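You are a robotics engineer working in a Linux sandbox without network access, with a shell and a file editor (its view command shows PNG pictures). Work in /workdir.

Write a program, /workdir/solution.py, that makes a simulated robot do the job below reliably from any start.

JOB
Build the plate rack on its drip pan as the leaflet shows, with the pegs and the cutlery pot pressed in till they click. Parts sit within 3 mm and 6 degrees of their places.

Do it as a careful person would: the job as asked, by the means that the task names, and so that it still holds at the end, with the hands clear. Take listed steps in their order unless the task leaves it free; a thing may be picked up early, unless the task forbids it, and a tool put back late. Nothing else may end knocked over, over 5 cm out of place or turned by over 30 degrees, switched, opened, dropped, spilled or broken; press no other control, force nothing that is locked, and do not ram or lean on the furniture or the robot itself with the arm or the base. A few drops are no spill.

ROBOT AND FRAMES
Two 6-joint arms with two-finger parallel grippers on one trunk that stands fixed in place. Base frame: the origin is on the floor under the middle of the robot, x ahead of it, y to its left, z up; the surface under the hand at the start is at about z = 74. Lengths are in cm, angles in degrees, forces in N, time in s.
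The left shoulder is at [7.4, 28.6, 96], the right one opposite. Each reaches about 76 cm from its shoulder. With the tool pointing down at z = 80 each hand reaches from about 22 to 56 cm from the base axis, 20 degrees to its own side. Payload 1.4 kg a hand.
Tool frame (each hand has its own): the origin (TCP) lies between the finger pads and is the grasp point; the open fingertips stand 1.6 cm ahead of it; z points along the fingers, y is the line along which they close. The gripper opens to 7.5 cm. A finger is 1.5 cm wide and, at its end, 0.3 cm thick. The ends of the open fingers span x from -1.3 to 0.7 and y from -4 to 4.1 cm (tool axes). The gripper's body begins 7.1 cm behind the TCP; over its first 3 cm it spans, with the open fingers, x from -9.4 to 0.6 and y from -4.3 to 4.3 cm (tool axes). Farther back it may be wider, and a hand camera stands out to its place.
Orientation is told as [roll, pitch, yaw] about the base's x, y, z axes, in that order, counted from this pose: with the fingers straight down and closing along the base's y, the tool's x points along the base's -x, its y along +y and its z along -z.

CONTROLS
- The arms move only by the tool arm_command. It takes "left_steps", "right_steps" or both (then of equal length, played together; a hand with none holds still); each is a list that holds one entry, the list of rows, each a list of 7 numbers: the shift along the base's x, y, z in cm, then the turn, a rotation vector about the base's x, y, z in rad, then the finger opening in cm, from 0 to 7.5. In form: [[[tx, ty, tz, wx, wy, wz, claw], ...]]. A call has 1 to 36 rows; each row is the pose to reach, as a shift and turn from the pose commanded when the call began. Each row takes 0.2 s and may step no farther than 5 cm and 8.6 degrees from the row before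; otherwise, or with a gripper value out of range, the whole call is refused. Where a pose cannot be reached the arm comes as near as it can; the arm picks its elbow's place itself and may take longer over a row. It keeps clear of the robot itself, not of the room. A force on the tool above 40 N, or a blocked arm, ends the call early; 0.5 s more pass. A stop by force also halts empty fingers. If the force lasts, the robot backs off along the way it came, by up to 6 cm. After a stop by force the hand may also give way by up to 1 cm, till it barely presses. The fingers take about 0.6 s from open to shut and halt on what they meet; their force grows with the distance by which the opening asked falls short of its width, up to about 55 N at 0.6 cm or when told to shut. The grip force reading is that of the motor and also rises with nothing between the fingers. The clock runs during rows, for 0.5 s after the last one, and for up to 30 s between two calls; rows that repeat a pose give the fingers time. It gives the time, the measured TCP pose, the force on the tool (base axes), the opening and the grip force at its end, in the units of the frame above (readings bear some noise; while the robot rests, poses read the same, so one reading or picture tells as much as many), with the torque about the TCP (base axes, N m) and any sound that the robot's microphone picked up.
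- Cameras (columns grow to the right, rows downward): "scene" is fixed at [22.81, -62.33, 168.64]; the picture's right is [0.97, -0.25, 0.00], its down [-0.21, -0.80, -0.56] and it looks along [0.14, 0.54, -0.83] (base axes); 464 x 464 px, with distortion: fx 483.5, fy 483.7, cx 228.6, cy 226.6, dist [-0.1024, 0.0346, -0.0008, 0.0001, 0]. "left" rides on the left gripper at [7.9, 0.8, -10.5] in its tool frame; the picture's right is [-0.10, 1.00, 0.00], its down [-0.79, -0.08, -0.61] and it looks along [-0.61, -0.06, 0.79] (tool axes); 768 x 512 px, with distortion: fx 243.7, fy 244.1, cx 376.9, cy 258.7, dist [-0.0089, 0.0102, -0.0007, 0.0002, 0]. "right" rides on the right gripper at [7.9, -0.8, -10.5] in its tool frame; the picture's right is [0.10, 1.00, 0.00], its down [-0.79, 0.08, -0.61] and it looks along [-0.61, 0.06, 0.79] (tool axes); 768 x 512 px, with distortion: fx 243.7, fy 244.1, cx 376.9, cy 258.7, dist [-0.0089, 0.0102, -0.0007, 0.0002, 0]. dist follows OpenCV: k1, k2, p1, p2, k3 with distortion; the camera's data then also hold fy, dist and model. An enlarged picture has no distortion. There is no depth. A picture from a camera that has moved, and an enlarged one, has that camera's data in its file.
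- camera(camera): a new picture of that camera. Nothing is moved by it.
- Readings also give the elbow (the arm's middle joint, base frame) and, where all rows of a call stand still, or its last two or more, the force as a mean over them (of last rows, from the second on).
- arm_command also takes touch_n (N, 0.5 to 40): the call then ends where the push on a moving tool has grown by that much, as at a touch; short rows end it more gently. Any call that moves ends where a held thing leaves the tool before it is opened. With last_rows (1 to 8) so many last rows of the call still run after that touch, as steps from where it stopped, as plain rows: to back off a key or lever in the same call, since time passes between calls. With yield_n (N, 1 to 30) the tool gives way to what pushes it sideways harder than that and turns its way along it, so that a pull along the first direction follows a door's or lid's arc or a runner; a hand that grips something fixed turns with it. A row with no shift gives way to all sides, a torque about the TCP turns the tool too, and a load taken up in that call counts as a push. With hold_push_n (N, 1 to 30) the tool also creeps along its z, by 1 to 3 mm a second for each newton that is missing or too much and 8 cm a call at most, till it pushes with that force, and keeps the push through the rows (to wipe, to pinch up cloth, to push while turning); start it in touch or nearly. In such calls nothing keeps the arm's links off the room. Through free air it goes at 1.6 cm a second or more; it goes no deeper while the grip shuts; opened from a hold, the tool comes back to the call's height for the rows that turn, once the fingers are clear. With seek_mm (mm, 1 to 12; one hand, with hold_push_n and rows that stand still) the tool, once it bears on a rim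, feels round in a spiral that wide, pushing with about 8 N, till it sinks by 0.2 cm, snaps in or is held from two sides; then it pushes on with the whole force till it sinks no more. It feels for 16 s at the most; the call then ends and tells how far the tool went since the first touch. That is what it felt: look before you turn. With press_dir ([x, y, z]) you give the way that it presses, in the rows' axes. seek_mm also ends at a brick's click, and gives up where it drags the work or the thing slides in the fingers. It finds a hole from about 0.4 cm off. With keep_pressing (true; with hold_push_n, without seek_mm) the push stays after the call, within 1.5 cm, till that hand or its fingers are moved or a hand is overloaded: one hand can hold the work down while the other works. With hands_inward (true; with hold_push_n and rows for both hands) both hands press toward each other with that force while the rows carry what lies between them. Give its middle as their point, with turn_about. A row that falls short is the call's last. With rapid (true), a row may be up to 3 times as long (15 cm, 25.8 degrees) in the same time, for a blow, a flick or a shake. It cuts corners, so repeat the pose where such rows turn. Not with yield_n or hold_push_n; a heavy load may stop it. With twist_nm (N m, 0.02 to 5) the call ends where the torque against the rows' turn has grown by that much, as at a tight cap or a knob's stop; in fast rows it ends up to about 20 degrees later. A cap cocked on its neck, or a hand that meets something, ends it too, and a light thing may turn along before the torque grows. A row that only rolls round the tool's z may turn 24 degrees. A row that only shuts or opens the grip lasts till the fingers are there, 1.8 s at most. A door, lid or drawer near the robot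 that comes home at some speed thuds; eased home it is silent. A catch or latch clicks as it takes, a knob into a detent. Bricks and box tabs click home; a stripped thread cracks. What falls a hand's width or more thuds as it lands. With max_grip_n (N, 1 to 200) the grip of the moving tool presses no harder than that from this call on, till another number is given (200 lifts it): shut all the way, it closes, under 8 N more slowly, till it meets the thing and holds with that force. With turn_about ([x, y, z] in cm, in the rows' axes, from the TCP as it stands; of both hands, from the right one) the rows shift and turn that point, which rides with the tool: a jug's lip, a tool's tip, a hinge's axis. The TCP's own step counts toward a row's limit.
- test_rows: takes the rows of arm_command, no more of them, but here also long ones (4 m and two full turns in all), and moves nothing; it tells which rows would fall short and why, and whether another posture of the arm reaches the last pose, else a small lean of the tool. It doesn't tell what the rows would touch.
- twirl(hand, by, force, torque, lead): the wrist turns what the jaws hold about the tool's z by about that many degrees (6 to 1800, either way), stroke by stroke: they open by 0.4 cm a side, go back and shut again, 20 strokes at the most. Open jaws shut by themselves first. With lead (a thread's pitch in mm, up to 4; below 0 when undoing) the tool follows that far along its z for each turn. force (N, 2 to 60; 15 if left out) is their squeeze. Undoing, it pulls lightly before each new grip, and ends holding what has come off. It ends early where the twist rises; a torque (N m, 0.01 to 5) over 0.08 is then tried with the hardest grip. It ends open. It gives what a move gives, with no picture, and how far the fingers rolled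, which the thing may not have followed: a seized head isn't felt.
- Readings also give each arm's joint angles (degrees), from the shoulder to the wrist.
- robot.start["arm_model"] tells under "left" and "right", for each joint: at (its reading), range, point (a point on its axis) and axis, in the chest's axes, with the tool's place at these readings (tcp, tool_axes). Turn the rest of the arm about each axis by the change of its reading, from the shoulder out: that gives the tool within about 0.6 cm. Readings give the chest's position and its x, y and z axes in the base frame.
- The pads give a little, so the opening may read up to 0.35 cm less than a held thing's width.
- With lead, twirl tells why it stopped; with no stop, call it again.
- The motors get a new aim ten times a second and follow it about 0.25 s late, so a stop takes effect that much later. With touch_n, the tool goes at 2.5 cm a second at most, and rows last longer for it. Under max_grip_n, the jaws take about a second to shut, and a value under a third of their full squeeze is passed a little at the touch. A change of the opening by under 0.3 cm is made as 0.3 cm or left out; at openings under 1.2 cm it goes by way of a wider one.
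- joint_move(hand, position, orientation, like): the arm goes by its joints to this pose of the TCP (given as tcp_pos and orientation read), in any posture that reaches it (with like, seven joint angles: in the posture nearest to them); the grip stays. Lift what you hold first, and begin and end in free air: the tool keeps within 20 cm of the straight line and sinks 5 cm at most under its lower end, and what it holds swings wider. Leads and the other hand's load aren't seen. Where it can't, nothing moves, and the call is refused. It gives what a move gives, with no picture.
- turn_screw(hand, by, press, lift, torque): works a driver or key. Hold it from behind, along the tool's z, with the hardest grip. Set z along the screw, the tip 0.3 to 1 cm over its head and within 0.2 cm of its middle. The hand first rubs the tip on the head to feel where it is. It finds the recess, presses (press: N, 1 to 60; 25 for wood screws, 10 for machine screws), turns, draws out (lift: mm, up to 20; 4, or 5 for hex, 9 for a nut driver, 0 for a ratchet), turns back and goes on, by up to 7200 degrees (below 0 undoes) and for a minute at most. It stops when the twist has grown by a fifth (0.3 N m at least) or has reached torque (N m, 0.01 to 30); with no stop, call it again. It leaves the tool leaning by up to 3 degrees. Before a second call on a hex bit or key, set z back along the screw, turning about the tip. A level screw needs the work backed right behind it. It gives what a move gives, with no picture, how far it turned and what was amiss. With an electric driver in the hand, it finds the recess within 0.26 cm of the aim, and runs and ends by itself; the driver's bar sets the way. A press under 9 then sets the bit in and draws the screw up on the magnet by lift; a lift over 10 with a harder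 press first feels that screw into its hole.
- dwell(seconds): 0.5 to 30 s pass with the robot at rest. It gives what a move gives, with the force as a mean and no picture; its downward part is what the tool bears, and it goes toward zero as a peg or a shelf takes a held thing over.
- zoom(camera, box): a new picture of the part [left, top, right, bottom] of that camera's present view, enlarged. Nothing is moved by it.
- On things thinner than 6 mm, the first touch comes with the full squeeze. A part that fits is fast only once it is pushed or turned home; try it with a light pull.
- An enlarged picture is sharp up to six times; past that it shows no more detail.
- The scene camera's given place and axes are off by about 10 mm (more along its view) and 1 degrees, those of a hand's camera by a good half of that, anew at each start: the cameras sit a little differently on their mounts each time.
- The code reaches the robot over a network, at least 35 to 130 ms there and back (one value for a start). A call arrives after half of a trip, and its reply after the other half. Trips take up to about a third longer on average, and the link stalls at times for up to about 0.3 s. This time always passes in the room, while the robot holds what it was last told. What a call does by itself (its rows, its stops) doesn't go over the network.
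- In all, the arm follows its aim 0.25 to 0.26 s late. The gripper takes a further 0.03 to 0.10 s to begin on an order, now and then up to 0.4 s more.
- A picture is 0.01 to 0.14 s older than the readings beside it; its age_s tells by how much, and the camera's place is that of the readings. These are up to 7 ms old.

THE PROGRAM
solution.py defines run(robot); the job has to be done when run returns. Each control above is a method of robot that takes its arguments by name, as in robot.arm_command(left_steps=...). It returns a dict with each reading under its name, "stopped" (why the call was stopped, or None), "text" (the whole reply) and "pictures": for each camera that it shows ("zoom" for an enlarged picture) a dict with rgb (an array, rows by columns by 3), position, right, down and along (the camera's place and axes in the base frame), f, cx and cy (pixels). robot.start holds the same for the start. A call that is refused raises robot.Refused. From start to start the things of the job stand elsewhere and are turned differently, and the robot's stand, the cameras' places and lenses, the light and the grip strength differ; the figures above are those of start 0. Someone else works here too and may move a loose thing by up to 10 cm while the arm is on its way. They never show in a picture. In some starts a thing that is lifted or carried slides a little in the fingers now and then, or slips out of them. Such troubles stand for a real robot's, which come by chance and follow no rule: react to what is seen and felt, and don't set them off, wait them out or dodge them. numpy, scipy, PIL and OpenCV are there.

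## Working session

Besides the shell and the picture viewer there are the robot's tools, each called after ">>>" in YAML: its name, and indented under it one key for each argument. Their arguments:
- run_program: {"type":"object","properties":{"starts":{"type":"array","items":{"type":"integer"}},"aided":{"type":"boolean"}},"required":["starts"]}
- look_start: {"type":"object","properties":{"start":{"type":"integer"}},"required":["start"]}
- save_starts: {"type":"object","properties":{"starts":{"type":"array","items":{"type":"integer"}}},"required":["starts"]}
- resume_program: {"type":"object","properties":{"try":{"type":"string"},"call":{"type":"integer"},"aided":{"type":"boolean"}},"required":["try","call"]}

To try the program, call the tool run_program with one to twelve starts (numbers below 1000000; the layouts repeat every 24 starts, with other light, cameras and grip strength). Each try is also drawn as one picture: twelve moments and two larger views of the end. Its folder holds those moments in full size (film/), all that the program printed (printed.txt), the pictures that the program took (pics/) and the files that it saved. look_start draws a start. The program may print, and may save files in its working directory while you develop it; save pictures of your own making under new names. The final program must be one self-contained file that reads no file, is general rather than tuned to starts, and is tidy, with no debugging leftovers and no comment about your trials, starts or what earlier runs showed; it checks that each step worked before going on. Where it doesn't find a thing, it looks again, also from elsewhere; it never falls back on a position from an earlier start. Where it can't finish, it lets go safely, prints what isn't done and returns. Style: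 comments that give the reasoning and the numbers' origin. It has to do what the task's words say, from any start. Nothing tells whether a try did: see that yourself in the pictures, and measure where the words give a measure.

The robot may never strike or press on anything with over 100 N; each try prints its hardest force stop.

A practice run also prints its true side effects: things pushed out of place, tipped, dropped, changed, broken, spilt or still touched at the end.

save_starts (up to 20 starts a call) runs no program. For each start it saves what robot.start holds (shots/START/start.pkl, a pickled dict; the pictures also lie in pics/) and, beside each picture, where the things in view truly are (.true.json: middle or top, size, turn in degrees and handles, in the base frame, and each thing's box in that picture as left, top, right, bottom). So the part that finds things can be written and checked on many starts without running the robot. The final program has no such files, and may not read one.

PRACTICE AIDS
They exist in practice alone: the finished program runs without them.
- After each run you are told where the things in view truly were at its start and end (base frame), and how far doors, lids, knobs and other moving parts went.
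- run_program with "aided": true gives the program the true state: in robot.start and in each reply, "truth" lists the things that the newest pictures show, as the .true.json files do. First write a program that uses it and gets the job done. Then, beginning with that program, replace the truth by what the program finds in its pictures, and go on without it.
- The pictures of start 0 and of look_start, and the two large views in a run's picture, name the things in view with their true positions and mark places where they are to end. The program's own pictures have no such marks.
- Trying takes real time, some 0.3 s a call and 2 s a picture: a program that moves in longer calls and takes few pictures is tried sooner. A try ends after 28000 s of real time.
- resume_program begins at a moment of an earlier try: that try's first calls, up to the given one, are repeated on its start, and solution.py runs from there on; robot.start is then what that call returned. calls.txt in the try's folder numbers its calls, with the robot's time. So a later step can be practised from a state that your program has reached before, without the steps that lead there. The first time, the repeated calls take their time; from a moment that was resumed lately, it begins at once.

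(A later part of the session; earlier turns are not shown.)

```bash
cd /workdir; cat src/j_job.py
```

```text
# ---------------------------------------------------------------------------------------------
# The two arms at the table: looking, travelling, taking and passing things
# ---------------------------------------------------------------------------------------------

LEAFLET = Shape(plain=[((-30, 5, 16), (54, 10, 34))])  # with room for its spread, in a frame that leans back
LEAFLET_AT = pose((0, 20, 0), turn([-0.38, 0, 0]))     # from the peg stand
# Moves that may have gone unseen: of a part between the pads (tool axes), and of one that lies about.
# A thing that was moved farther than that counts as missing and is sought anew.
SLIDE = spread((0.6, 0.05, 0.6), (0.5, 5, 0.5))
NUDGE = spread((0.4, 0.4, 0.05), (0.3, 0.3, 2))
# Poses, in a thing's own frame, at which it looks much the same: a hole or a pin farther on, or end for end.
BY_HOLES = [pose((x, 0, 0)) for x in (-9.75, -4.75, 4.75, 9.75)]
LOOKALIKES = {"foot": [pose((x, 0, 0)) for x in PIN_X[::2]], "plain rail": BY_HOLES,
              "green rail": BY_HOLES + [pose(rotation=yawed(180))], "pot": [pose(POT_HEIGHT * UP, turn([math.pi, 0, 0]))],
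              "pan": BY_HOLES[1:3] + [pose((0, y, 0)) for y in PIN_X[::2]]}
# Places to look from, mirrored for the two arms: degrees inward about the shoulder, radius, height,
# lean, and degrees that the camera glances inward. Each spot of the table shows from two or more.
STATIONS = [(35, 27, 100, 12, 0), (45, 30, 93, 20, -30), (40, 35, 101, 25, 20), (35, 24, 97, -12, 0), (15, 35, 101, 25, -25),
            (5, 27, 100, 12, 0), (-10, 22, 97, -12, 0), (-15, 35, 101, 25, 25), (-40, 35, 101, 25, 0), (-45, 24, 97, -5, 0)]


def between_pads(thing, cov):
    """A covariance in the axes of the tool that holds the thing, put into the thing's own."""
    return in_axes(thing.frame).T @ cov @ in_axes(thing.frame)


def shifts(reach, step):
    """A square grid of shifts on the table, the shortest first."""
    return sorted(itertools.product(range(-reach, reach + 1, step), repeat=2), key=norm)


def framing(thing):
    return WIDE if thing.kind == "foot" or "rail" in thing.kind else CLOSE


class Bench:
    def __init__(self, robot):
        self.world = World()
        self.arms = [Arm(robot, side, self.world) for side in ("left", "right")]
        self.pan, self.stand, self.pot = Thing("pan"), Thing("stand"), Thing("pot")
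        self.kit = [self.pan, self.stand, *map(Thing, ("green rail", "plain rail", "plain rail", "foot", "foot")), self.pot]
        self.view, self.surveys = None, 0

    def other(self, arm):
        return self.arms[arm is self.arms[0]]

    def held(self, arm):
        return next((thing for thing in self.world.things if thing.holder is arm), None)

    def room(self, *solids, without=None):
        """All that stands on the table, and any further solids. A fixture that is being sought still counts where it was."""
        things = dict.fromkeys([*self.world.things, self.stand, self.pan, *self.pan.riders])
        solids += tuple((thing.shape, thing.frame) for thing in things
                        if thing.frame is not None and not thing.holder and thing is not without)
        leaflet = [(LEAFLET, self.stand.frame @ LEAFLET_AT)] if self.stand.frame is not None else []
        return Room([*solids, *leaflet, (CHEST, pose())])

    def surroundings(self, arm):
        """The room with the other arm in it, and the balls of this hand and its load."""
        other, load, balls = self.other(arm), self.held(arm), hand_balls(max(arm.width, arm.opening))
        if load:
            own = load.shape.balls()
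            balls = np.r_[balls, np.c_[apply(load.frame, own[:, :3]), own[:, 3]]]
        return self.room(arm_solid(other, other.tool, other.width)), balls

    def travel(self, arm, goal, pace=3.5):
        room, balls = self.surroundings(arm)
        arm.follow(room.route(arm, goal, balls), pace)

    def reaches(self, arm, goal):
        """Travel to a pose that the job can do without, and tell whether the arm got there."""
        try:
            self.travel(arm, goal)
        except Unreachable:
            return False
        return True

    def first_free(self, arm, tools, wanted):
        """The first of the tool poses that is in reach and has the wanted clearance, or None."""
        (room, balls), tools = self.surroundings(arm), np.array(tools)
        good = np.isfinite(strain(arm, tools)) & (room.clearance(arm, tools, balls) > wanted)
        return tools[good.argmax()] if good.any() else None

    def park(self, arm):
        way = math.copysign(55, arm.linkage.base[1])
        goal = tool_pose(arm.linkage.base + yawed(way) @ [27, 0, 3], way, 10)
        if norm(gap(goal, arm.tool)) > 6:
            self.travel(arm, goal)

    # -- Looking

    def look(self, arm, box, watched=(), fingers=False):
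        """Take a picture and learn from all that shows in it; returns what did. The rack and the fixtures come
        first, as they tell where the camera is. The watched things and the hand's own load may have moved a little."""
        world, load, astray = self.world, self.held(arm), {thing: NUDGE for thing in watched}
        if load and not HANDLING[load.kind].fills(arm.width):
            raise Missing([load])
        self.view = view = arm.picture(box)
        if fingers:
            world.see_fingers(view)
        view.cover_gripper(arm.mount, arm.width, 0.2)
        order, seen = world.things, []
        for thing in order:
            thing.last_fit = None
            if thing is load or thing.holder and thing in watched:
                astray[thing] = between_pads(thing, SLIDE)
        # One part of the rack may show a single edge and be fitted to the wrong one, so first all count together.
        if self.pan in order and self.pan.riders:
            if world.see(self.pan, view, astray.pop(self.pan, None), self.pan.riders):
                seen.append(self.pan)
            else:
                order = [thing for thing in order if thing not in (self.pan, *self.pan.riders)]
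        first = [*reversed(self.pan.riders), self.pan, self.stand]
        order.sort(key=lambda thing: first.index(thing) if thing in first else len(first) + bool(thing.holder))
        seen += [thing for thing in order if world.see(thing, view, astray.get(thing))]
        view.eye = arm.eye
        return seen

    def confirm(self, arm, box, *things):
        """Look, and if need be again with less trust in the arm, before giving up on the things' places."""
        for box in (box, WIDE):
            seen = self.look(arm, box, things)
            if all(thing in seen for thing in things):
                return
            arm.unsettle(0.3, 3)
        raise Missing([thing for thing in things if thing not in seen])

    def rule_out_lookalikes(self, thing):
        if thing.kind in LOOKALIKES and self.world.swap_if_better(thing, self.view, LOOKALIKES[thing.kind]):
            raise Failed(f"the {thing.kind} lies otherwise than it seemed")

    def lose(self, thing):
        for member in (thing, *thing.riders):
            self.world.forget(member)
        thing.sought = False

    def survey(self):
        """Look at all of the table, each time from slightly other places. Returns the views,
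        and gives up on the places of the things that mostly didn't show where they should."""
        views, verdicts, aside = [], {thing: [] for thing in self.world.things}, (0, 9, -9)[self.surveys % 3]
        for arm in self.arms:
            self.park(self.other(arm))
            inward = -math.copysign(1, arm.linkage.base[1])
            arm.opening = arm.opening if self.held(arm) else FULL_OPEN
            for count, (azimuth, radius, z, lean, glance) in enumerate(STATIONS):
                x, y, _ = arm.linkage.base + yawed(inward * (azimuth + aside)) @ [radius + abs(aside) / 3, 0, 0]
                tool = self.first_free(arm, [tool_pose([x, y, z + up], inward * (azimuth + glance), lean) for up in (0, 4)], 2.5)
                if tool is not None and self.reaches(arm, tool):
                    seen = self.look(arm, WIDE, fingers=not self.surveys and count < 3)
                    views.append(self.view)
                    for thing in verdicts:
                        verdicts[thing] += [thing in seen] if thing.last_fit and not thing.holder else []
        self.surveys += 1
        for thing, shown in verdicts.items():
            if len(shown) > 2 and np.mean(shown) < 0.3 and thing not in self.pan.riders:
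                self.lose(thing)
        return views

    # -- Taking and passing

    def close_on(self, arm, thing, grasp, lying=True):
        """From back along the fingers, go in by sight and shut them on the thing."""
        how = HANDLING[thing.kind]
        arm.opening = how.opening
        arm.tried.append(thing.frame @ grasp)
        self.travel(arm, backed(thing.frame @ grasp, BACK))
        self.confirm(arm, WIDE, thing)
        if lying:
            self.rule_out_lookalikes(thing)
        arm.settle(backed(thing.frame @ grasp, BACK), 0.4)
        if not arm.line(thing.frame @ grasp):
            raise Failed(f"the {thing.kind} is out of the {arm.side} arm's reach")
        self.confirm(arm, framing(thing), thing)
        arm.settle(thing.frame @ grasp, 0.17)
        arm.grip(0)
        if not how.fills(arm.width):
            raise Missing([thing])

    def take(self, arm, thing):
        """The thing now rides with the hand. The pads have centred it and squared it to themselves."""
        self.world.hand_over(thing, arm)
        self.world.loosen([thing], between_pads(thing, spread((0.08, 0.3, 0.08), (2, 0.7, 2))))

    def pick(self, arm, thing, grasp):
        self.park(self.other(arm))
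        self.close_on(arm, thing, grasp)
        thing.origin = thing.frame
        self.take(arm, thing)
        arm.line(raised(arm.tool, LIFT))
        self.confirm(arm, framing(thing), thing)

    def pass_over(self, thing, meeting, grasp):
        giver, taker = thing.holder, self.other(thing.holder)
        self.travel(giver, meeting)
        self.confirm(giver, framing(thing), thing)
        self.world.hand_over(thing, None)
        try:
            self.close_on(taker, thing, grasp, lying=False)
        except Failed:
            self.world.hand_over(thing, giver)
            raise
        self.take(taker, thing)
        giver.grip(HANDLING[thing.kind].opening)
        giver.line(backed(giver.tool, BACK))
        self.park(giver)
        self.confirm(taker, framing(thing), thing)

    def descend(self, thing, frame, reach):
        """Aim the held thing at a pose and then ever lower, by `reach` at most, till it is held up: till
        the arm trails by more than friction explains, or pushes. A harder push would bend the wrist."""
        arm, idle = thing.holder, thing.holder.force[2]
        for depth in np.arange(0, reach, 0.33):
            arm.steer(raised(frame, -depth) @ inv(thing.frame), free=False)
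            trail, push = thing.pose[2, 3] - frame[2, 3] + depth, arm.force[2] - idle
            if trail > 0.75 or push > 7 or trail > 0.45 and push > 3:
                break
        arm.unsettle(0.5, 2)
        self.world.loosen([thing], between_pads(thing, spread(0.03, 0.2)))

    def let_go(self, thing):
        arm = thing.holder
        if norm(gap(arm.aim, arm.read)[:3]) > 0.25:
            arm.steer(arm.tool, free=False)  # a hand that still pushes would drop as it opens
        self.world.hand_over(thing, None)
        self.world.loosen([thing], spread(0.12, 1))
        arm.grip(HANDLING[thing.kind].opening)
        arm.unsettle(0, 1.5)
        arm.line(backed(arm.tool, BACK))

    def set_down(self, thing):
        """Put a held thing back where it was taken from, or else on the nearest free spot."""
        arm, balls = thing.holder, thing.shape.balls()
        lowest = (apply(thing.pose, balls[:, :3])[:, 2] - balls[:, 3]).min()
        spots = [pose((x, y, TABLE_Z - lowest)) @ thing.pose for x, y in shifts(20, 4)]
        # The table is known to reach as far toward the robot as the peg board does.
        spots = [spot for spot in spots if apply(inv(self.stand.frame) @ spot, balls[:, :3])[:, 1].min() > 4 - BOARD[1] / 2]
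        tools = raised(np.array([*thing.origin @ HANDLING[thing.kind].spins, *spots]), LIFT) @ inv(thing.frame)
        tool = self.first_free(arm, tools, 1.0)
        if tool is None:
            raise Failed(f"there is no room to set the {thing.kind} down")
        rest = raised(tool, -LIFT) @ thing.frame
        self.travel(arm, tool)
        self.look(arm, framing(thing))
        self.descend(thing, raised(rest, 1.8), 3)
        self.let_go(thing)

    def onward(self, giver, kind, grasp, finish, again):
        """The best way to pass a part to the other hand, and if need be and `again` back once more,
        given each arm's cost to finish with each grasp: its cost, meeting pose and the taker's grasp."""
        how, taker = HANDLING[kind], self.other(giver)
        cost, meetings = takeovers(giver, taker, kind, grasp)
        least, rest = cost.min((0, 2)), finish[taker].copy()
        if again and np.isinf(least + rest).all():
            for k in np.argsort(least)[:min(8, np.isfinite(least).sum())]:
                rest[k] = self.onward(taker, kind, how.grasps[k], finish, False)[0]
        cost += rest[:, None]
        for m, k, s in zip(*np.unravel_index(np.argsort(cost, None)[:min(30, np.isfinite(cost).sum())], cost.shape)):
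            frame, theirs = meetings[m] @ inv(grasp), how.spins[s] @ how.grasps[k]
            tools = np.array([frame @ theirs, backed(frame @ theirs, BACK), meetings[m], backed(meetings[m], BACK)])
            room, hand = self.room(arm_solid(giver, meetings[m], how.opening)), hand_balls(how.opening)
            if (room.clearance(taker, tools[:2], hand).min() > 0.3 and self.room().clearance(giver, tools[2:], hand).min() > 2
                    and self.room().distance(np.r_[riding(tools[0], hand), apply(frame, SHAPES[kind].balls()[:, :3])]).min() > 4):
                return cost[m, k, s], meetings[m], theirs
        return np.inf, None, None
```

```bash
cd /workdir; cat src/k_rack.py
```

```text
# ---------------------------------------------------------------------------------------------
# Building the rack
# ---------------------------------------------------------------------------------------------

HOVER = 0.45                                  # cm over the mouth at which a part is lined up
CAUGHT = 0.6                                  # cm over its seat from which a pressed part may lift its rail
# Offsets (cm, along and across the view) for further tries at a hole; its chamfer catches 1.5 mm.
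TRIES = [(0, 0), (0, 0), (0, 0.16), (0, -0.16), (0.16, 0), (-0.16, 0), (0, 0),
         (0.2, 0.2), (-0.2, -0.2), (0.2, -0.2), (-0.2, 0.2)]
ATTEMPTS = 7                                  # at one place, counting those that a moved or slipped part spoils
TOLERANCE = 0.3                               # cm, from the task
SEATED = 0.33                                 # cm that a seated bar may seem too high; on a lug it is 0.55


class Place:
    """Where a part belongs, as a pose in the pan's frame, and the places that it rests on. It meets
    the mouth of its pocket or hole at `mouth` cm over its seat, with the given points of its own."""

    def __init__(self, name, kind, local, bases=()):
        self.name, self.kind, self.local, self.bases, self.thing = name, kind, local, bases, None
        self.pressed = len(bases) == 1
        self.mouth, self.points = [(LUG_HEIGHT, [(-8, 0, 0), (8, 0, 0)]), (TENON, [(0, 0, -TENON)]),
                                   (PIN_HEIGHT, [(-PIN_HOLE_X, 0, 0), (PIN_HOLE_X, 0, 0)])][len(bases)]


def leaflet_places(pan, stand):
    """The leaflet's steps 2 to 8 in order. In a row the far pegs go first, so none is reached over."""
    feet = [Place(f"{side} foot", "foot", pose((x, 0, PAN_FLOOR), yawed(90)))
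            for side, x in (("left", -PIN_HOLE_X), ("right", PIN_HOLE_X))]
    rails = [Place(f"{row} rail", kind, pose((0, y, PAN_FLOOR + FOOT[2])), feet)
             for row, kind, y in zip(("back", "middle", "front"), ("plain rail", "plain rail", "green rail"), PIN_X[::-1])]
    pressed = []
    for rail, kind, holes in zip(rails + rails[2:], ("long peg", "long peg", "short peg", "pot"),
                                 (PEG_HOLE_X, PEG_HOLE_X, PEG_HOLE_X[:3], PEG_HOLE_X[3:])):
        row = [Place(f"{kind} in hole {PEG_HOLE_X.index(x) + 1} of the {rail.name}", kind, rail.local @ pose((x, 0, RAIL[2])), [rail])
               for x in holes]
        pressed += sorted(row, key=lambda place: -norm((pan @ place.local)[:3, 3] - stand))
    return feet + rails + pressed


class Job(Bench):
    def __init__(self, robot):
        super().__init__(robot)
        self.slots, self.places, self.doubtful = list(STAND_SLOTS), [], []
        self.trouble = None                      # the last failure, until it has been cleared up
        self.witness, self.caught = None, False  # for the part being fitted: the arm that watches, and whether it is well in
        self.pot.collar = pose((*RING_AT, RING_TOP))

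    # -- Where things are and where they go

    def lost(self):
        return [thing for thing in self.kit if thing not in self.world.things and thing not in self.pan.riders]

    def stock(self, kind):
        """The parts of a kind that are to be had, as things or as slots of the stand, with their poses.
        They come in lots by urgency: one that lies loose on the pan is in the way, so it should be the next."""
        loose = [(thing, thing.pose) for thing in self.world.things if thing.kind == kind and thing not in self.pan.riders]
        on_pan = [(thing, frame) for thing, frame in loose if (abs((inv(self.pan.frame) @ frame)[:2, 3]) < PAN_HALF).all()]
        standing = [(slot, self.stand.frame @ pose((*slot[1], COLLAR_TOP))) for slot in self.slots if slot[0] == kind]
        return [lot for lot in (on_pan, loose, standing) if lot]

    def gather(self, kind=None):
        """Search the table for the things whose places are unknown. What stays hidden is sought
        again, from elsewhere, if it is a fixture or if no other part of this kind is left."""
        for _ in range(3):
            if not any(thing in (self.pan, self.stand) or not thing.sought or thing.kind == kind and not self.stock(kind)
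                       for thing in self.lost()):
                return
            views = self.survey()
            for thing in self.lost():
                before, thing.sought = thing.frame, True
                if not self.still_in_collar(thing, views) and find(self.world, thing, views) and thing is self.pan:
                    self.orient_pan(before)
                if thing is self.stand and before is None:
                    review(self.world, views)
        for fixture in set(self.lost()) & {self.pan, self.stand}:
            raise Failed(f"the {fixture.kind} cannot be found")

    def still_in_collar(self, thing, views):
        if thing.collar is None or self.stand in self.lost():
            return False
        before = self.world.state()
        self.world.spawn(thing, self.stand, thing.collar, spread(0.04, 1))
        shown = [(self.world.see(thing, view, firm=True), thing.last_fit is not None) for view in replay(views)]
        if sum(seen for seen, _ in shown) < max(3, sum(expected for _, expected in shown) / 2):
            self.world.revert(before)
        return thing in self.world.things

    def orient_pan(self, before):
        """The pan looks the same both ways round. The green rail goes on the side of the arm that
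        fetches the short pegs, or stays where it is, and what was built rides along."""
        ways = [self.pan.frame, self.pan.frame @ pose(rotation=yawed(180))]
        holes = [(x, PIN_X[0], 0) for x in PEG_HOLE_X[:3]]
        self.pan.frame = min(ways, key=lambda way: -way[:3, 0] @ before[:3, 0] if self.pan.riders
                             else norm(apply(way, holes) - self.arms[1].linkage.base).max())
        for rider in self.pan.riders:
            self.world.spawn(rider, self.pan, inv(before) @ rider.frame, spread((0.12, 0.12, 0.02), 0.4))

    def stays_on_board(self, frame, roll):
        """Whether a pot that lies at this pose can roll so many cm either way and keep its weight over the board."""
        local = inv(self.stand.frame) @ frame
        weights = apply(local, POT_HEIGHT / 3 * UP) + np.outer((-roll, roll), np.cross(local[:3, 2], UP))
        return (abs(weights[:, :2]) < BOARD[:2] / 2 - 0.5).all()

    def secure_pot(self):
        """A pot that lies on the board rolls by about 1 cm while the pegs are drawn. From the edge
        it would drop off and run on, perhaps off the table, so it is first laid farther in."""
        pot, how = self.pot, HANDLING["pot"]
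        self.gather()
        if pot.holder:
            return self.set_down(pot)
        if pot in self.lost() or pot.frame[2, 3] < ON_SOMETHING + POT_RADIUS or self.stays_on_board(pot.frame, 2.5):
            return
        room, axis = self.room(without=pot), np.linspace(POT_RADIUS - TENON, POT_HEIGHT - 1, 5)[:, None] * UP
        spots = [pose((x, y, 0)) @ pot.frame for x, y in shifts(12, 1)]
        spots = [spot for spot in spots if self.stays_on_board(spot, 4)
                 and room.distance(apply(spot, axis) + UP).min() > POT_RADIUS + 0.7]
        for spot, arm in itertools.product(spots[:30], self.arms[::-1]):
            costs, spins = stances(arm, room, "pot", pot.frame, how.grasps)
            costs += stances(arm, room, "pot", spot, how.grasps)[0] + how.carrying
            if costs.min() < 2 * HAND_OVER:
                self.pick(arm, pot, (spins @ how.grasps)[costs.argmin()])
                pot.origin = spot
                self.set_down(pot)
                return self.confirm(arm, WIDE, pot)

    def goal(self, place, height=0.0):
        """The pose for a part at this height over its seat, going by the parts that it rests on."""
        asked = [base.thing.frame @ inv(base.local) @ place.local for base in place.bases] or [self.pan.frame @ place.local]
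        frame = asked[0]
        if len(asked) == 2:
            left, right = (apply(frame, point) for frame, point in zip(asked, place.points))
            frame = pose((left + right) / 2, yawed(yaw_of(right - left)))
        return raised(aligned(frame, 2, UP), height)

    def offsets(self, place, thing):
        return apply(thing.pose, place.points) - apply(self.goal(place), place.points)

    def height(self, place, thing):
        return self.offsets(place, thing)[:, 2].max()

    # -- Getting a part into a hand that can fit it

    def finishing(self, place, without=None):
        """For each arm, the cost of fitting a part with each grasp."""
        how, room = HANDLING[place.kind], self.room(without=without)
        return {arm: stances(arm, room, place.kind, self.goal(place), how.grasps, pressed=place.pressed)[0] + how.fitting
                for arm in self.arms}

    def best_of(self, place, lot):
        """The arm, the part and the grasp that serve this place best, or None."""
        how, options = HANDLING[place.kind], []
        finish = self.finishing(place, lot[0][0] if len(lot) == 1 else None)
        for arm, (source, frame) in itertools.product(self.arms, lot):
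            costs, spins = stances(arm, self.room(), place.kind, frame, how.grasps)
            options += [(costs[k] + how.carrying[k], finish[arm][k], arm, source, spins[k] @ how.grasps[k])
                        for k in np.flatnonzero(np.isfinite(costs))]
        # Plans with a hand-over take long to work out, so only the easiest grasps are followed up.
        options.sort(key=lambda option: option[0])
        best = min(options, key=lambda option: sum(option[:2]), default=(np.inf, np.inf))
        for batch, again, beyond in ((options[:8], False, 2 * HAND_OVER), (options[8:30], False, np.inf), (options[:8], True, np.inf)):
            for cost, _, arm, source, grasp in batch:
                if sum(best[:2]) >= beyond:
                    rest = self.onward(arm, place.kind, grasp, finish, again)[0]
                    best = min(best, (cost, rest, arm, source, grasp), key=lambda option: sum(option[:2]))
        return best[2:] if np.isfinite(best[1]) else None

    def choose(self, place):
        for lot in self.stock(place.kind):
            best = self.best_of(place, lot)
            if best:
                arm, source, grasp = best
                return arm, source if isinstance(source, Thing) else self.single_out(source), grasp
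        raise Failed(f"no hand can bring a {place.kind} to its place")

    def single_out(self, slot):
        """A peg that is about to be taken becomes a thing of its own."""
        self.slots.remove(slot)
        self.stand.shape = stand_shape(self.slots)
        peg = Thing(slot[0])
        peg.collar = pose((*slot[1], COLLAR_TOP))
        self.kit.append(peg)
        return self.world.spawn(peg, self.stand, peg.collar, spread(0.04, 1))

    def fetch(self, place):
        """A part for this place, held so that it can be fitted, and its frame turned to suit."""
        thing = next((thing for thing in self.world.things if thing.holder), None)
        if thing and thing.kind != place.kind:
            self.set_down(thing)
        if not thing or not thing.holder:
            arm, thing, grasp = self.choose(place)
            self.pick(arm, thing, grasp)
        how = HANDLING[place.kind]
        for _ in range(3):
            grasp = inv(thing.frame)
            (cost,), (spin,) = stances(thing.holder, self.room(), place.kind, self.goal(place), grasp[None], 0.5, place.pressed)
            cost, passed = cost if how.fits(grasp) else np.inf, np.inf
            if cost > 2 * HAND_OVER:
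                passed, meeting, theirs = self.onward(thing.holder, place.kind, grasp, self.finishing(place), np.isinf(cost))
            if cost < passed:
                thing.frame = thing.frame @ inv(spin)
                return thing
            if np.isinf(passed):
                break
            self.pass_over(thing, meeting, theirs)
        self.set_down(thing)
        raise Failed(f"the {place.kind} could not be brought to its place as it was held")

    # -- Fitting it

    def post_witness(self, place, thing):
        """The holder's camera can't tell how far off a pressed part is or how it leans toward it, so the other
        hand's camera watches from the side: from as low and as square to the first as gives a clear view."""
        arm, other, seat = thing.holder, self.other(thing.holder), self.goal(place)
        target, tools = seat[:3, 3] + 3 * UP, []
        for aside, lean, distance in itertools.product(range(-42, 43, 7), (12, 22, 32, 42, 50), (24, 29, 35)):
            tool = tool_pose((0, 0, 0), yaw_of(target - other.linkage.base) + aside, lean)
            tools.append(pose(target - apply(tool @ other.mount, distance * unit(np.array(AFAR_RAY)))) @ tool)
        tools, work = np.array(tools), seat @ inv(thing.frame)
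        aim = arm.linkage.chain(pushing_aims(arm, work, FORCES[-2], seat[:3, 3]))[0]
        room = self.room(*[arm_solid(arm, tool, arm.width) for tool in (arm.tool, work, aim, backed(work, BACK))])
        cost = strain(other, tools) / 4 + 2 * tightness(room.clearance(other, tools, hand_balls(FULL_OPEN)) - 2)
        points = apply(seat, [(x, y, z) for x, y in ((0.7, 0), (-0.7, 0), (0, 0.7), (0, -0.7)) for z in (0.1, 0.6, 1.5, 3, 5)])
        solids = self.world.solids((thing, arm, other)) + [(arm.shape, inv(work))]
        for k in np.flatnonzero(np.isfinite(cost)):
            eye = (tools[k] @ other.mount)[:3, 3]
            shown = 1 - np.any([solid.hides(apply(back, points), apply(back, eye)) for solid, back in solids], 0).mean()
            square = abs(np.cross(unit(target - eye), unit((target - arm.eye[:3, 3]) * [1, 1, 0]))[2])
            cost[k] += norm(target - eye) / 60 - 3 * shown ** 2 * square
        other.opening = FULL_OPEN
        return other if any(self.reaches(other, tools[k]) for k in np.argsort(cost)[:5] if np.isfinite(cost[k])) else None

    def look_at(self, place, thing):
        """Look at the part together with what it goes on. Once it is well in its hole, neither can have strayed."""
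        if self.caught:
            self.look(thing.holder, framing(thing))
        else:
            self.confirm(thing.holder, framing(thing), thing, self.pan, *[base.thing for base in place.bases if place.pressed])
        if self.witness:
            self.look(self.witness, AFAR, [] if self.caught else [thing])
        self.caught = self.caught or place.pressed and self.height(place, thing) < CAUGHT

    def line_up(self, place, thing, aside):
        """Bring the part over the mouth, by sight. Each step lands 0.6 mm off by chance, so the demand eases."""
        for within in (0.07, 0.1, 0.1, 0.12, 0.15, 0.2):
            self.look_at(place, thing)
            over = pose(aside) @ self.goal(place, place.mouth + HOVER)
            if norm((apply(thing.pose, place.points) - apply(over, place.points)) * [1, 1, 0.25]).max() < within:
                return
            thing.holder.steer(over @ inv(thing.frame))

    def lower(self, place, thing, aside):
        """Tells whether the part went in: a loose one to its seat, a pressed one past the mouth."""
        self.descend(thing, pose(aside) @ self.goal(place, place.mouth - 0.5), place.mouth + 0.5)
        self.look_at(place, thing)
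        if place.pressed:
            return thing.holder.clicks > 0 or self.height(place, thing) < place.mouth - 0.1
        return abs(self.offsets(place, thing)[:, 2]).max() < SEATED

    def press(self, place, thing, aside):
        """Push harder and harder, keeping the part upright over its hole, and tell whether it clicked.
        On the rim a hard push would twist it out of the fingers, so that waits till the tenon is in."""
        arm = thing.holder

        def push(force, height):
            arm.push(pose(aside) @ self.goal(place, height) @ inv(thing.frame), force, thing.pose[:3, 3])

        try:
            for force in FORCES:
                if arm.clicks or not self.caught and self.height(place, thing) > place.mouth - min(0.35, force / 70):
                    break
                push(force, self.height(place, thing))
                arm.unsettle(0.7, 2)
                if not arm.clicks:
                    self.world.loosen([thing], between_pads(thing, spread((0.05, 0.02, 0.05), (0.2, 1.5, 0.2))))
                    self.look_at(place, thing)
        except Failed as trouble:
            print(f"{place.name}: {trouble}")
        push(0, 0 if arm.clicks else self.height(place, thing))
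        return arm.clicks > 0

    def back_off(self, place, thing):
        """The part stood on the rim. That tells how far from the camera it is, which pictures tell poorly."""
        arm, offsets = thing.holder, self.offsets(place, thing)
        point, short = apply(thing.pose, place.points)[offsets[:, 2].argmax()], place.mouth - offsets[:, 2].max()
        self.world.loosen([thing], between_pads(thing, SLIDE / 16))
        if abs(short) < 0.6 and not self.witness:
            self.world.assume(thing, place.bases[0].thing if place.pressed else self.pan, point, [short], 0.08 ** 2, axes=[2])
        self.jostle()
        arm.steer(raised(arm.tool, place.mouth + HOVER - self.offsets(place, thing)[:, 2].min()))

    def jostle(self):
        """A touch may have moved the pan, the rack in its pockets, and each part within its play."""
        self.world.loosen([self.pan, *self.pan.riders], spread((0.04, 0.04, 0), (0, 0, 0.15)))
        if self.pan.riders:
            self.world.loosen(self.pan.riders, spread((0.06, 0.06, 0), (0, 0, 0.15)))
        for rider in self.pan.riders:
            self.world.loosen([rider], spread((0.025, 0.025, 0.01), 0.08))

    def fit(self, place, thing):
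        arm, held = thing.holder, inv(thing.frame)
        inward = unit((arm.linkage.base - self.goal(place)[:3, 3]) * [1, 1, 0])
        above = [pose(back * inward) @ self.goal(place, up) @ held for up, back in ((7, 0), (7, 3), (6, 6), (4.5, 2))]
        start = self.first_free(arm, above, 1.5)
        arm.tried.append(self.goal(place) @ held)
        self.travel(arm, self.goal(place, LIFT) @ held if start is None else start)
        self.confirm(arm, WIDE, thing, self.pan)
        if len(self.pan.riders) > 2:
            self.rule_out_lookalikes(self.pan)
        self.witness = self.post_witness(place, thing) if place.pressed else None
        if self.witness:
            self.look(self.witness, AFAR, [thing])
        self.travel(arm, self.goal(place, place.mouth + HOVER + 0.1) @ inv(thing.frame), 1.5)
        arm.clicks, self.caught = 0, False
        for along, across in TRIES:
            aside = yawed(yaw_of(thing.pose[:3, 3] - arm.eye[:3, 3])) @ [along, across, 0]
            if self.caught:  # it stays in its hole, and is rocked a little for the next push
                done = self.press(place, thing, aside)
            else:
                self.line_up(place, thing, aside)
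                done = self.lower(place, thing, aside) and (not place.pressed or self.press(place, thing, np.zeros(3)))
            if done:
                break
            if not self.caught:
                self.back_off(place, thing)
        else:
            if not self.caught:
                raise Failed(f"the {place.name} does not go in")
            self.doubtful.append(place)
        try:
            self.let_go(thing)
        finally:
            self.jostle()
            if place.pressed:
                self.fasten(place, thing)
        if not place.pressed:
            self.accept(place, thing, arm)

    def lies_within(self, place, thing, limit):
        miss = self.offsets(place, thing)
        return abs(miss[:, 2]).max() < limit and norm(miss).max() < limit + 0.15

    def overlook(self, arm, *watched):
        """Look at the rack from above, on this arm's side. Returns what showed."""
        toward = (self.pan.frame[:3, 3] - arm.linkage.base) * [1, 1, 0]
        self.park(self.other(arm))
        tool = self.first_free(arm, [tool_pose(self.pan.frame[:3, 3] - back * unit(toward) + up * UP, yaw_of(toward), lean)
                                     for up in (17, 24) for back, lean in ((5, 12), (10, 25), (0, 0), (15, 35))], 2.5)
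        return self.look(arm, WIDE, watched) if tool is not None and self.reaches(arm, tool) else []

    def accept(self, place, thing, arm):
        """A loose part that is seen to lie in its place rides with the pan from now on."""
        self.confirm(arm, WIDE, thing)
        for looker in (self.other(arm), arm):
            if not self.lies_within(place, thing, 0.22):  # one picture tells heights poorly
                self.world.loosen([thing], spread(0.15, 0.3))
                self.overlook(looker, thing)
        if not self.lies_within(place, thing, SEATED):
            raise Failed(f"the {place.name} is not seated")
        play = in_axes(thing.frame) @ spread((0.12, 0.1, 0.04), (0.3, 0.15, 0.6)) @ in_axes(thing.frame).T
        self.world.assume(thing, self.pan, thing.frame[:3, 3], gap(self.goal(place), thing.frame), play)
        self.pan.riders.append(thing)
        place.thing = thing

    def fasten(self, place, thing):
        """A part that has clicked in is one piece with its rail. It may lean a few degrees, so only its foot is looked for."""
        rail = place.bases[0]
        self.world.forget(thing)
        self.kit.remove(thing)
        rail.thing.shape = rail.thing.shape.bearing(thing.shape, *(inv(rail.local) @ place.local)[:3, 3], RAIL[2] + 2)
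        place.thing = thing

    # -- The whole

    def recover(self, trouble, put_back):
        """Get the hands clear, and give up on the places of what has gone missing or left a hand."""
        lost = [thing for thing in getattr(trouble, "things", ()) if not thing.holder]
        for arm in self.arms:
            load = self.held(arm)
            if load and HANDLING[load.kind].fills(arm.width):
                self.world.loosen([load], between_pads(load, 4 * SLIDE))
            elif load:
                lost.append(load)
        for thing in {self.pan if thing in self.pan.riders else thing for thing in lost}:
            self.lose(thing)
        for arm in sorted(self.arms, key=lambda arm: self.held(arm) is not None):
            arm.load = np.zeros(6)
            if not self.held(arm) and arm.opening < 1:
                arm.grip(min(FULL_OPEN, arm.width + 2))
            room, balls = self.surroundings(arm)
            if room.clearance(arm, arm.tool[None], balls)[0] < 2 or arm.tool[2, 3] < TABLE_Z + 18:
                arm.line(raised(arm.tool, LIFT) if self.held(arm) else backed(arm.tool, BACK))
        for load in filter(None, map(self.held, self.arms if put_back else ())):
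            self.set_down(load)

    def insist(self, name, action, times):
        """Try an action up to so many times, clearing up after each failure. Tells whether it worked.
        A part that keeps failing is put back, to be looked at and taken anew."""
        for count in range(times):
            try:
                if self.trouble:
                    self.recover(self.trouble, put_back=count % 3 == 0)
                    self.trouble = None
                action()
                return True
            except (Failed, self.arms[0].robot.Refused) as error:
                self.trouble = error
                print(f"{name}: {error}")
        return False

    def plan(self):
        self.gather()
        self.places = leaflet_places(self.pan.frame, self.arms[1].linkage.base)

    def fill(self, place):
        if not place.thing:
            self.gather(place.kind)
            self.fit(place, self.fetch(place))
        for arm in self.arms:
            arm.tried = []

    def build(self):
        """The whole job up to the last part; tells whether all of them are in."""
        if not self.insist("looking round", self.plan, 3):
            return False
        self.insist("securing the pot", self.secure_pot, 3)
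        return all(self.insist(place.name, lambda: self.fill(place), ATTEMPTS) for place in self.places)

    def clear_off(self):
        """Set down what is still held and take the hands away."""
        for load in filter(None, map(self.held, self.arms)):
            self.set_down(load)
        for arm in self.arms:
            self.park(arm)

    def inspect(self):
        """From both sides: does each part show in its place, with the hands off?"""
        shown = set()
        for arm in self.arms:
            self.jostle()
            seen = self.overlook(arm, self.pan)
            shown.update(place for place in self.places if seen and self.sits(place, seen))
            self.park(arm)
        self.doubtful = [place for place in self.places if place not in shown or place in self.doubtful]

    def sits(self, place, seen):
        if not place.pressed:
            return place.thing in seen and norm(self.offsets(place, place.thing)).max() < TOLERANCE
        part = Thing(place.kind, self.goal(place))
        fit = self.view.fit(self.world.outline(self.view, part), part.frame, spread(0.05, 2))
        return fit is not None and fit.support > ENOUGH


def run(robot):
    job = Job(robot)
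    built = job.build()
    if not job.insist("clearing off", job.clear_off, 3):
        print("Not done: the hands could not be taken clear.")
    if not built:
        print("Not done:", ", ".join(place.name for place in job.places if not place.thing) or "the whole rack")
    elif not job.insist("the last look", job.inspect, 2) or job.doubtful:
        print("All parts were fitted, but not seen in place at the end:", ", ".join(place.name for place in job.doubtful) or "the rack")
    else:
        print("The rack is built.")
```

```bash
cd /workdir; cat src/e_world.py src/h_grasp.py
```

```text
# ---------------------------------------------------------------------------------------------
# What is known: one Kalman filter over both arms' errors and the poses of all things
# ---------------------------------------------------------------------------------------------

FIT_FLOOR = spread(0.02, 0.06)   # what no single fit can be surer than, the shapes being approximate
PILE_FLOOR = spread(0.07, 0.25)  # likewise for parts that lie on each other with play and are fitted as one
GATE = 30                        # chi-square of six numbers that chance passes once in 25,000 times
ENOUGH = 0.33                    # share of an outline that meets edges; wrong places give about 0.2
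PLAIN = 0.5                      # a share that is believed even where the thing wasn't expected
CLEAR = 0.7                      # a share that no other place will better


class Thing:
    """A part or a fixture. `frame` is in the base frame, or in the tool's while an arm holds it."""

    def __init__(self, kind, frame=None):
        self.kind, self.shape, self.frame = kind, SHAPES[kind], frame
        self.holder, self.slot, self.last_fit, self.riders = None, None, None, []
        self.origin = self.collar = None  # the pose that it was taken from; a peg's pose in the stand's frame
        self.searches = 0                 # how often the table was searched for it since it went missing
        self.given_up = []                # where it was thought to be, but could not be seen or taken

    def amend(self, step):
        self.frame = nudged(self.frame, step)

    @property
    def pose(self):
        return self.holder.tool @ self.frame if self.holder else self.frame

    def vague(self, eye):
        """Steps that one picture can't tell. Only a peg's width would show how far off it is and how it
        leans toward the eye, and a fault of 0.3 mm in that width would make 5 mm or 5 degrees."""
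        sight = unit(self.pose[:3, 3] - eye)
        steps = block_diag(1.5 * sight, 0.2 * unit(np.cross(sight, self.pose[:3, 2])))
        return steps if "peg" in self.kind else steps[:0]

    def quality(self, fit):
        """How well a fit bears the thing out. The marks of round parts are too faint to ask for."""
        return fit.support if "peg" in self.kind or self.kind == "pot" else min(fit.support, fit.marks)


class World:
    def __init__(self):
        self.cov, self.members = np.zeros((0, 0)), []

    @property
    def things(self):
        return [member for member in self.members if isinstance(member, Thing)]

    def enter(self, member, cov):
        member.slot = np.arange(len(self.cov), len(self.cov) + len(cov))
        self.cov = block_diag(self.cov, cov)
        self.members.append(member)
        return member

    def forget(self, thing):
        self.members.remove(thing)
        self.cov = np.delete(np.delete(self.cov, thing.slot, 0), thing.slot, 1)
        for member in self.members:
            member.slot = member.slot - 6 * (member.slot > thing.slot[0])
        thing.frame, thing.holder = thing.pose, None

    def state(self):
        return self.cov.copy(), [(member, dict(vars(member))) for member in self.members]

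    def revert(self, state):
        self.cov, self.members = state[0].copy(), [member for member, _ in state[1]]
        for member, values in state[1]:
            vars(member).update(values)

    def wide(self, slot, matrix):
        """A matrix that acts on one member's numbers, widened to act on all."""
        out = np.zeros((len(matrix), len(self.cov)))
        out[:, slot] = matrix
        return out

    def remap(self, slot, matrix, added=0):
        """The errors in `slot` become matrix @ (all errors), plus new ones of covariance `added`."""
        rows = matrix @ self.cov
        self.cov[slot], self.cov[:, slot] = rows, rows.T
        self.cov[np.ix_(slot, slot)] = rows @ matrix.T + added

    def loosen(self, things, cov):
        """The things may have moved together; cov is in the axes of the first and about its origin."""
        first = things[0].frame
        lever = sum(self.wide(thing.slot, (carried(thing.frame[:3, 3] - first[:3, 3]) @ in_axes(first)).T)
                    for thing in things)
        self.cov += lever.T @ cov @ lever

    def learn(self, matrix, prior, step, cov):
        """Take in that matrix @ errors, of covariance `prior` so far, is `step` with covariance `cov`."""
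        gain = np.linalg.solve(prior, matrix @ self.cov).T
        self.cov -= gain @ (prior - cov) @ gain.T
        self.cov = (self.cov + self.cov.T) / 2
        change = gain @ step
        for member in self.members:
            member.amend(change[member.slot])

    def slopes(self, thing, point):
        """How the errors make a thing step at this point, in the base's axes."""
        own, arm = carried(point - thing.pose[:3, 3]), thing.holder
        if not arm:
            return self.wide(thing.slot, own)
        return (self.wide(thing.slot, own @ in_axes(arm.tool))
                + self.wide(arm.slot, carried(point - arm.tool[:3, 3]) @ arm.tool_slopes()))

    def assume(self, thing, base, point, step, cov, axes=slice(6)):
        """Take in that the thing lies a step farther from its base than thought, give or take cov."""
        matrix = (self.slopes(thing, point) - self.slopes(base, point))[axes]
        self.learn(matrix, matrix @ self.cov @ matrix.T + cov, step, 0)

    def spawn(self, thing, base, local, cov):
        """Enter a thing that sits at `local` in the frame of a base, give or take cov."""
        thing.frame = base.frame @ local
        self.enter(thing, cov)
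        self.remap(thing.slot, self.wide(base.slot, carried(thing.frame[:3, 3] - base.frame[:3, 3])), cov)
        return thing

    def hand_over(self, thing, arm):
        """From now on the thing rides with this arm's tool, or with none."""
        hand, at = arm or thing.holder, thing.pose
        ride = self.wide(hand.slot, carried(at[:3, 3] - hand.tool[:3, 3]) @ hand.tool_slopes())
        own = self.wide(thing.slot, np.eye(6))
        self.remap(thing.slot, in_axes(hand.tool).T @ (own - ride) if arm else in_axes(hand.tool) @ own + ride)
        thing.holder, thing.frame = arm, inv(hand.tool) @ at if arm else at

    def solids(self, without):
        """All that may be in the way of a look, each with the pose of the base frame in its own."""
        return [(CHEST, pose())] + [(member.shape, inv(member.pose)) for member in self.members if member not in without]

    def outline(self, view, thing, riders=()):
        """A function from a pose of the thing to those of its rows, and of its riders', that nothing known hides."""
        eye, group = view.eye[:3, 3], [(member.shape, inv(thing.pose) @ member.pose) for member in (thing, *riders)]
        others = self.solids((thing, view.arm, *riders))

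        def visible(frame):
            rows = np.vstack([moved_rows(local, shape.outline(apply(inv(frame @ local), eye))) for shape, local in group])
            ahead = apply(inv(view.eye) @ frame, rows[:, :3])
            rows = rows[view.shows(view.pixels(ahead)) & (ahead[:, 2] > 3) & (norm(ahead) < 65)]
            for solid, back in [(shape, inv(frame @ local)) for shape, local in group] + others:
                rows = rows[~solid.hides(apply(back @ frame, rows[:, :3]), apply(back, eye))]
            return rows
        return visible

    def apparent(self, thing, arm, at):
        """How the errors make a thing at this pose seem to step in the arm's camera."""
        matrix = -self.wide(arm.slot, carried(at[:3, 3] - arm.eye[:3, 3]) @ arm.mount_slopes())
        ride = self.wide(arm.slot, carried(at[:3, 3] - arm.tool[:3, 3]) @ arm.tool_slopes())
        return matrix + self.slopes(thing, at[:3, 3]) - ride if thing else matrix

    def see_fingers(self, view):
        """The fingers tell how the camera sits on its mount."""
        arm = view.arm
        rows, matrix = finger_outline(arm.width), self.apparent(None, arm, arm.tool)
        prior = matrix @ self.cov @ matrix.T + spread(0.05, 0.5)
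        fit = view.fit(lambda frame: rows, arm.tool, prior)
        if fit.support > 0.6:
            self.learn(matrix, prior, fit.step, fit.cov)
        return fit.support > 0.6

    def see(self, thing, view, astray=None, riders=(), firm=False):
        """Fit a thing, with any riders as one, in the view and learn from it. `astray` is the covariance, in
        the thing's axes, of a move that it may have made unseen; that is only believed if it fits clearly
        better. A thing that shows plainly a little way off is taken to have crept there, unless it is `firm`."""
        view.eye, at = view.arm.eye, thing.pose
        matrix, outline = self.apparent(thing, view.arm, at), self.outline(view, thing, riders)
        prior = matrix @ self.cov @ matrix.T + (PILE_FLOOR if riders else FIT_FLOOR)
        vague = thing.vague(view.eye[:3, 3])
        fit = view.fit(outline, at, prior, vague)
        if fit and astray is not None and thing.quality(fit) < CLEAR:
            wider = prior + in_axes(at) @ astray @ in_axes(at).T
            other = view.fit(outline, at, wider, vague)
            if other and other.score > 1.15 * fit.score and other.support > fit.support and thing.quality(other) > ENOUGH:
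                self.loosen([thing, *riders], astray)
                fit, prior = other, wider
        thing.last_fit = fit
        if not fit or thing.quality(fit) < ENOUGH:
            return False
        if fit.surprise > GATE:
            if firm or thing.quality(fit) < PLAIN:
                return False
            crept = np.outer(fit.step, fit.step)
            self.loosen([thing, *riders], in_axes(at).T @ crept @ in_axes(at))
            prior = prior + crept
        # A long step is taken along slopes that only hold for short ones, so less is learnt from it.
        bent = spread(0.04 * norm(fit.step[:3]), 0.04 * math.degrees(norm(fit.step[3:])))
        self.learn(matrix, prior + bent, fit.step, fit.cov + 2 * bent)
        return True

    def swap_if_better(self, thing, view, lookalikes):
        """Put a thing that was just seen at one of the poses that look much the same (given in its own
        frame), if its marks show clearly better there. Tells whether they do."""
        outline, loose = self.outline(view, thing, thing.riders), spread(0.25, 1)
        fits = [(view.fit(outline, frame, loose), frame) for frame in thing.frame @ np.array([pose(), *lookalikes])]
        now = fits[0][0]
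        better = [(fit, frame) for fit, frame in fits
                  if now and fit and fit.marks > now.marks + 0.08 and fit.support > now.support - 0.03 and fit.score > 0.9 * now.score]
        if better:
            fit, frame = max(better, key=lambda pair: pair[0].marks)
            move = nudged(frame, fit.step) @ inv(thing.frame)
            for member in (thing, *thing.riders):
                self.remap(member.slot, self.slopes(member, (move @ member.frame)[:3, 3]))
                member.frame = move @ member.frame
            self.loosen([thing, *thing.riders], loose)
        return bool(better)


# ---------------------------------------------------------------------------------------------
# Ways to hold the parts, and to pass them from hand to hand
# ---------------------------------------------------------------------------------------------

LIFT, BACK = 3.0, 7.0  # cm that a part rises to come free, and that the empty hand comes from along its fingers
HAND_OVER = 3.0        # what passing a part costs, in the units of the other costs
FORCES = (7, 13, 18, 22, 26, 30, 34)  # N to press with, one after the other; the task gives 6 to 30 for a push fit


class Handling:
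    """How a kind of part is held: the least and the most that the fingers span on it, how much
    wider they open, the turns about its z that leave it looking the same, and the grasps. Each
    grasp is the tool's pose in the part's frame, with a cost for carrying and one for fitting."""

    def __init__(self, widths, spare, spins, grasps):
        self.widths, self.opening = widths, min(FULL_OPEN, max(widths) + spare)
        self.spins = np.array([pose(rotation=yawed(spin)) for spin in spins])
        self.grasps, self.carrying, self.fitting = (np.array(column) for column in zip(*grasps))

    def fills(self, width):
        """Whether the fingers may be holding such a part; the pads give by up to 0.35 cm."""
        return min(self.widths) - 0.5 < width < max(self.widths) + 0.3

    def fits(self, grasp):
        """Whether the fingers come from far enough above the part to fit it."""
        return grasp[2, 2] < -0.3


def bar_grasps(reach):
    """Across the bar, with the fingertips' lowest corner 5 mm above its underside."""
    return [(tool_pose([x, 0, 0.5 + 1.6 * math.cos(tilt) + 0.6 * abs(math.sin(tilt))], heading, lean),
             0.02 * abs(lean - 10) + 0.012 * x * x, 0.01 * abs(lean - 10) + 0.05 * abs(x))
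            for heading in (0, 180) for x in np.linspace(-reach, reach, 9) for lean in (-25, -12, 0, 10, 20, 30, 40, 48)
            for tilt in [math.radians(lean)]]


def pin_grasps():
    """A foot that lies across the way of the arm, too far off for a steep hand or too near the chest, by a pin."""
    return [(tool_pose([x, 0, FOOT[2] + 0.7], heading, lean) @ pose((-0.3, 0, -1.2)),
             2.0 + 0.02 * abs(lean) + 0.2 * abs(x), 1.0 + 0.1 * abs(x))
            for x in PIN_X for heading in (60, 90, 120) for lean in (-35, -22, -10, 5, 25, 35, 45)]


def upright_grasps(heights, leans):
    """From above. At a lean of 11 degrees the softest joint, the wrist's pitch, stands right over the push."""
    return [(tool_pose([0, 0, z], 0, lean), 0.15 * k, 0.02 * abs(lean - 15) + 0.0006 * (lean - 15) ** 2)
            for k, z in enumerate(heights) for lean in leans]


def side_grasps(heights, radius):
    """For a part that lies, with the fingertips 2.5 mm above what it lies on or higher. They don't
    serve to press it home, so the other hand has to take it over."""
    return [(pose([0, 0, z], turn([0, side * math.pi / 2, 0]))
             @ tool_pose([0, 0, max(0, 0.25 - radius + 1.6 * math.cos(tilt) + 0.6 * abs(math.sin(tilt)))], 0, lean),
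             0.3 + 0.02 * abs(lean - 10), np.inf)
            for z in heights for side in (-1, 1) for lean in (-15, 0, 15, 30, 42) for tilt in [math.radians(lean)]]


ROUND = range(0, 360, 10)
LEANS = (-12, 0, 15, 25, 33, 40, 46, 52, 57, 62)
HANDLING = {
    "foot": Handling([2 * PIN_RADIUS, FOOT[1]], 1.8, (0, 180), bar_grasps(8) + pin_grasps()),
    "plain rail": Handling([RAIL[1]], 1.8, (0, 180), bar_grasps(12)),
    "green rail": Handling([RAIL[1]], 1.8, (0,), bar_grasps(12)),
    "long peg": Handling([2 * PEG_RADIUS], 1.9, ROUND, upright_grasps((7.5, 9.2), LEANS) + side_grasps((2, 5, 9), PEG_RADIUS)),
    "short peg": Handling([2 * PEG_RADIUS, 2 * CAP_RADIUS], 1.7, ROUND,
                          upright_grasps([PEG_HEIGHT["short peg"] - CAP_HEIGHT / 2], LEANS) + side_grasps((1.2, 5.8), PEG_RADIUS)),
    "pot": Handling([2 * POT_RADIUS], 1.7, ROUND, upright_grasps((6.6, 7.6), LEANS[:7]) + side_grasps((2.2, 4, 6.5), POT_RADIUS)),
}


def backed(tools, distance):
    return tools @ pose(-distance * UP)


def strain(arm, tools, margin=1.0):
    """A cost for nearness to the joints' limits and for a bent wrist; inf where out of reach."""
    q = arm.joints_for(tools)
    slack = arm.linkage.slack(q)
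    return np.where(slack > 4 * margin, 6 / np.maximum(slack, 3) + 0.3 * norm(q[..., 4:]), np.inf)


def tightness(clearance):
    return np.where(clearance > 0.2, 0.3 / np.maximum(clearance, 0.2), np.inf)


def blindness(arm, tools, points):
    """A cost for the share of a part's points that the chest hides from the hand's camera; inf
    if it hides the table at the fingertips as they come in or when they are there."""
    eyes = (np.array([tools, backed(tools, BACK)]) @ arm.mount)[..., :3, 3]
    hidden = np.mean([CHEST.hides(np.tile(point - [1, 0, 1], (len(tools), 1)), eyes[0]) for point in points], 0)
    return np.where(np.any([CHEST.hides(tools[:, :3, 3] - [1.5, 0, 2.5], eye) for eye in eyes], 0), np.inf, 6 * hidden)


def pushing_aims(arm, tools, force, through):
    """The joint readings to command for a push. With a leaning hand they aim several cm beyond its pose."""
    q = arm.joints_for(tools)
    return q - arm.linkage.push_torques(q, force, through) / STIFFNESS


def feebleness(arm, tools, through):
    """A cost for each of the hardest pushes that the robot would decline, its aim being in the chest or out of range."""
    aims, hand = np.array([pushing_aims(arm, tools, force, through) for force in FORCES[-3:]]), hand_balls(FULL_OPEN)[-8:]
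    points = riding(arm.linkage.chain(aims)[0], hand)
    free = (CHEST.distance(points.reshape(-1, 3)).reshape(points.shape[:-1]) - hand[:, 3]).min(-1)
    return [8, 2, 0.5] @ ((free < 0.5) | (arm.linkage.slack(aims) < 0))


def stances(arm, room, kind, frame, grasps, margin=1.0, pressed=False):
    """For each grasp of a part that rests at this pose: the cost of its best spin, and that spin.
    Plans keep the full margins, so that a grasp that turns out a little off still serves."""
    how = HANDLING[kind]
    tools, hand = frame @ how.spins @ grasps[:, None], hand_balls(how.opening)
    passed = np.array([tools, raised(tools, LIFT / 2), raised(tools, LIFT), backed(tools, BACK / 2), backed(tools, BACK)])
    # The fingers must point down and close about level.
    cost, within = np.full(tools.shape[:2], np.inf), (tools[..., 2, 2] < -0.3) & (abs(tools[..., 2, 1]) < 0.5)
    cost[within] = strain(arm, passed[:, within], margin).max(0) + 3 * abs(tools[within][:, 2, 1])
    within = np.isfinite(cost)
    if within.any():
        free = room.clearance(arm, passed[:, within].reshape(-1, 4, 4), hand).reshape(len(passed), -1).min(0)
        cost[within] += tightness(free + 0.6 * (1 - margin)) + blindness(arm, tools[within], apply(frame, SHAPES[kind].balls()[::3, :3]))
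        if pressed:
            cost[within] += feebleness(arm, tools[within], frame[:3, 3])
        for tried in arm.tried:  # what failed once is shunned, within about 2 cm and 12 degrees
            off = (tools[within] - tried)[:, :3] / [0.3, 0.3, 0.3, 2]
            cost[within] += 1.5 * np.exp(-(off ** 2).sum((1, 2)))
    return cost.min(1), how.spins[cost.argmin(1)]


def meeting_poses(arm):
    """Tool poses high over the middle of the table, in which an arm can offer a part."""
    side = math.copysign(1, arm.linkage.base[1])
    tools = np.array([tool_pose([x, 4 * side, z], -side * heading, lean) @ pose(rotation=yawed(roll))
                      for x, z in ((31, 100), (38, 102)) for heading in (20, 55, 90) for lean in (15, 40, 65, 90)
                      for roll in (-90, -45, 0, 45, 90)])
    cost = np.maximum(strain(arm, tools), strain(arm, backed(tools, BACK)))
    return tools[cost < 1.2], cost[cost < 1.2]


def takeovers(giver, taker, kind, grasp):
    """The giver holds a part by this grasp. For each meeting pose, and each grasp and spin of the
    taker: the cost of taking it over there. Also returns the meeting poses."""
    how = HANDLING[kind]
    theirs, (meetings, cost) = how.spins @ how.grasps[:, None], meeting_poses(giver)
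    hand, free = hand_balls(how.opening), np.full(theirs.shape[:2], FAR)
    hand = np.r_[hand, hand_balls(min(how.widths))[hand[:, 2] > -4]]
    for mine, other in ((0, 0), (0, 2), (2, 0), (0, BACK), (BACK, 0)):
        points = riding(inv(backed(grasp, mine)) @ backed(theirs[free > 0.5], other), hand)
        free[free > 0.5] = np.minimum(free[free > 0.5], (Balls(hand).distance(points.reshape(-1, 3)).reshape(-1, len(hand)) - hand[:, 3]).min(1))
    tools = (meetings @ inv(grasp))[:, None] @ theirs[free > 0.5]
    out = np.full((len(meetings), *free.shape), np.inf)
    out[:, free > 0.5] = (np.maximum(strain(taker, tools), strain(taker, backed(tools, BACK))) + cost[:, None]
                          + 2 * tightness(free[free > 0.5] - 0.29) + HAND_OVER)
    return out + how.carrying[:, None], meetings
```

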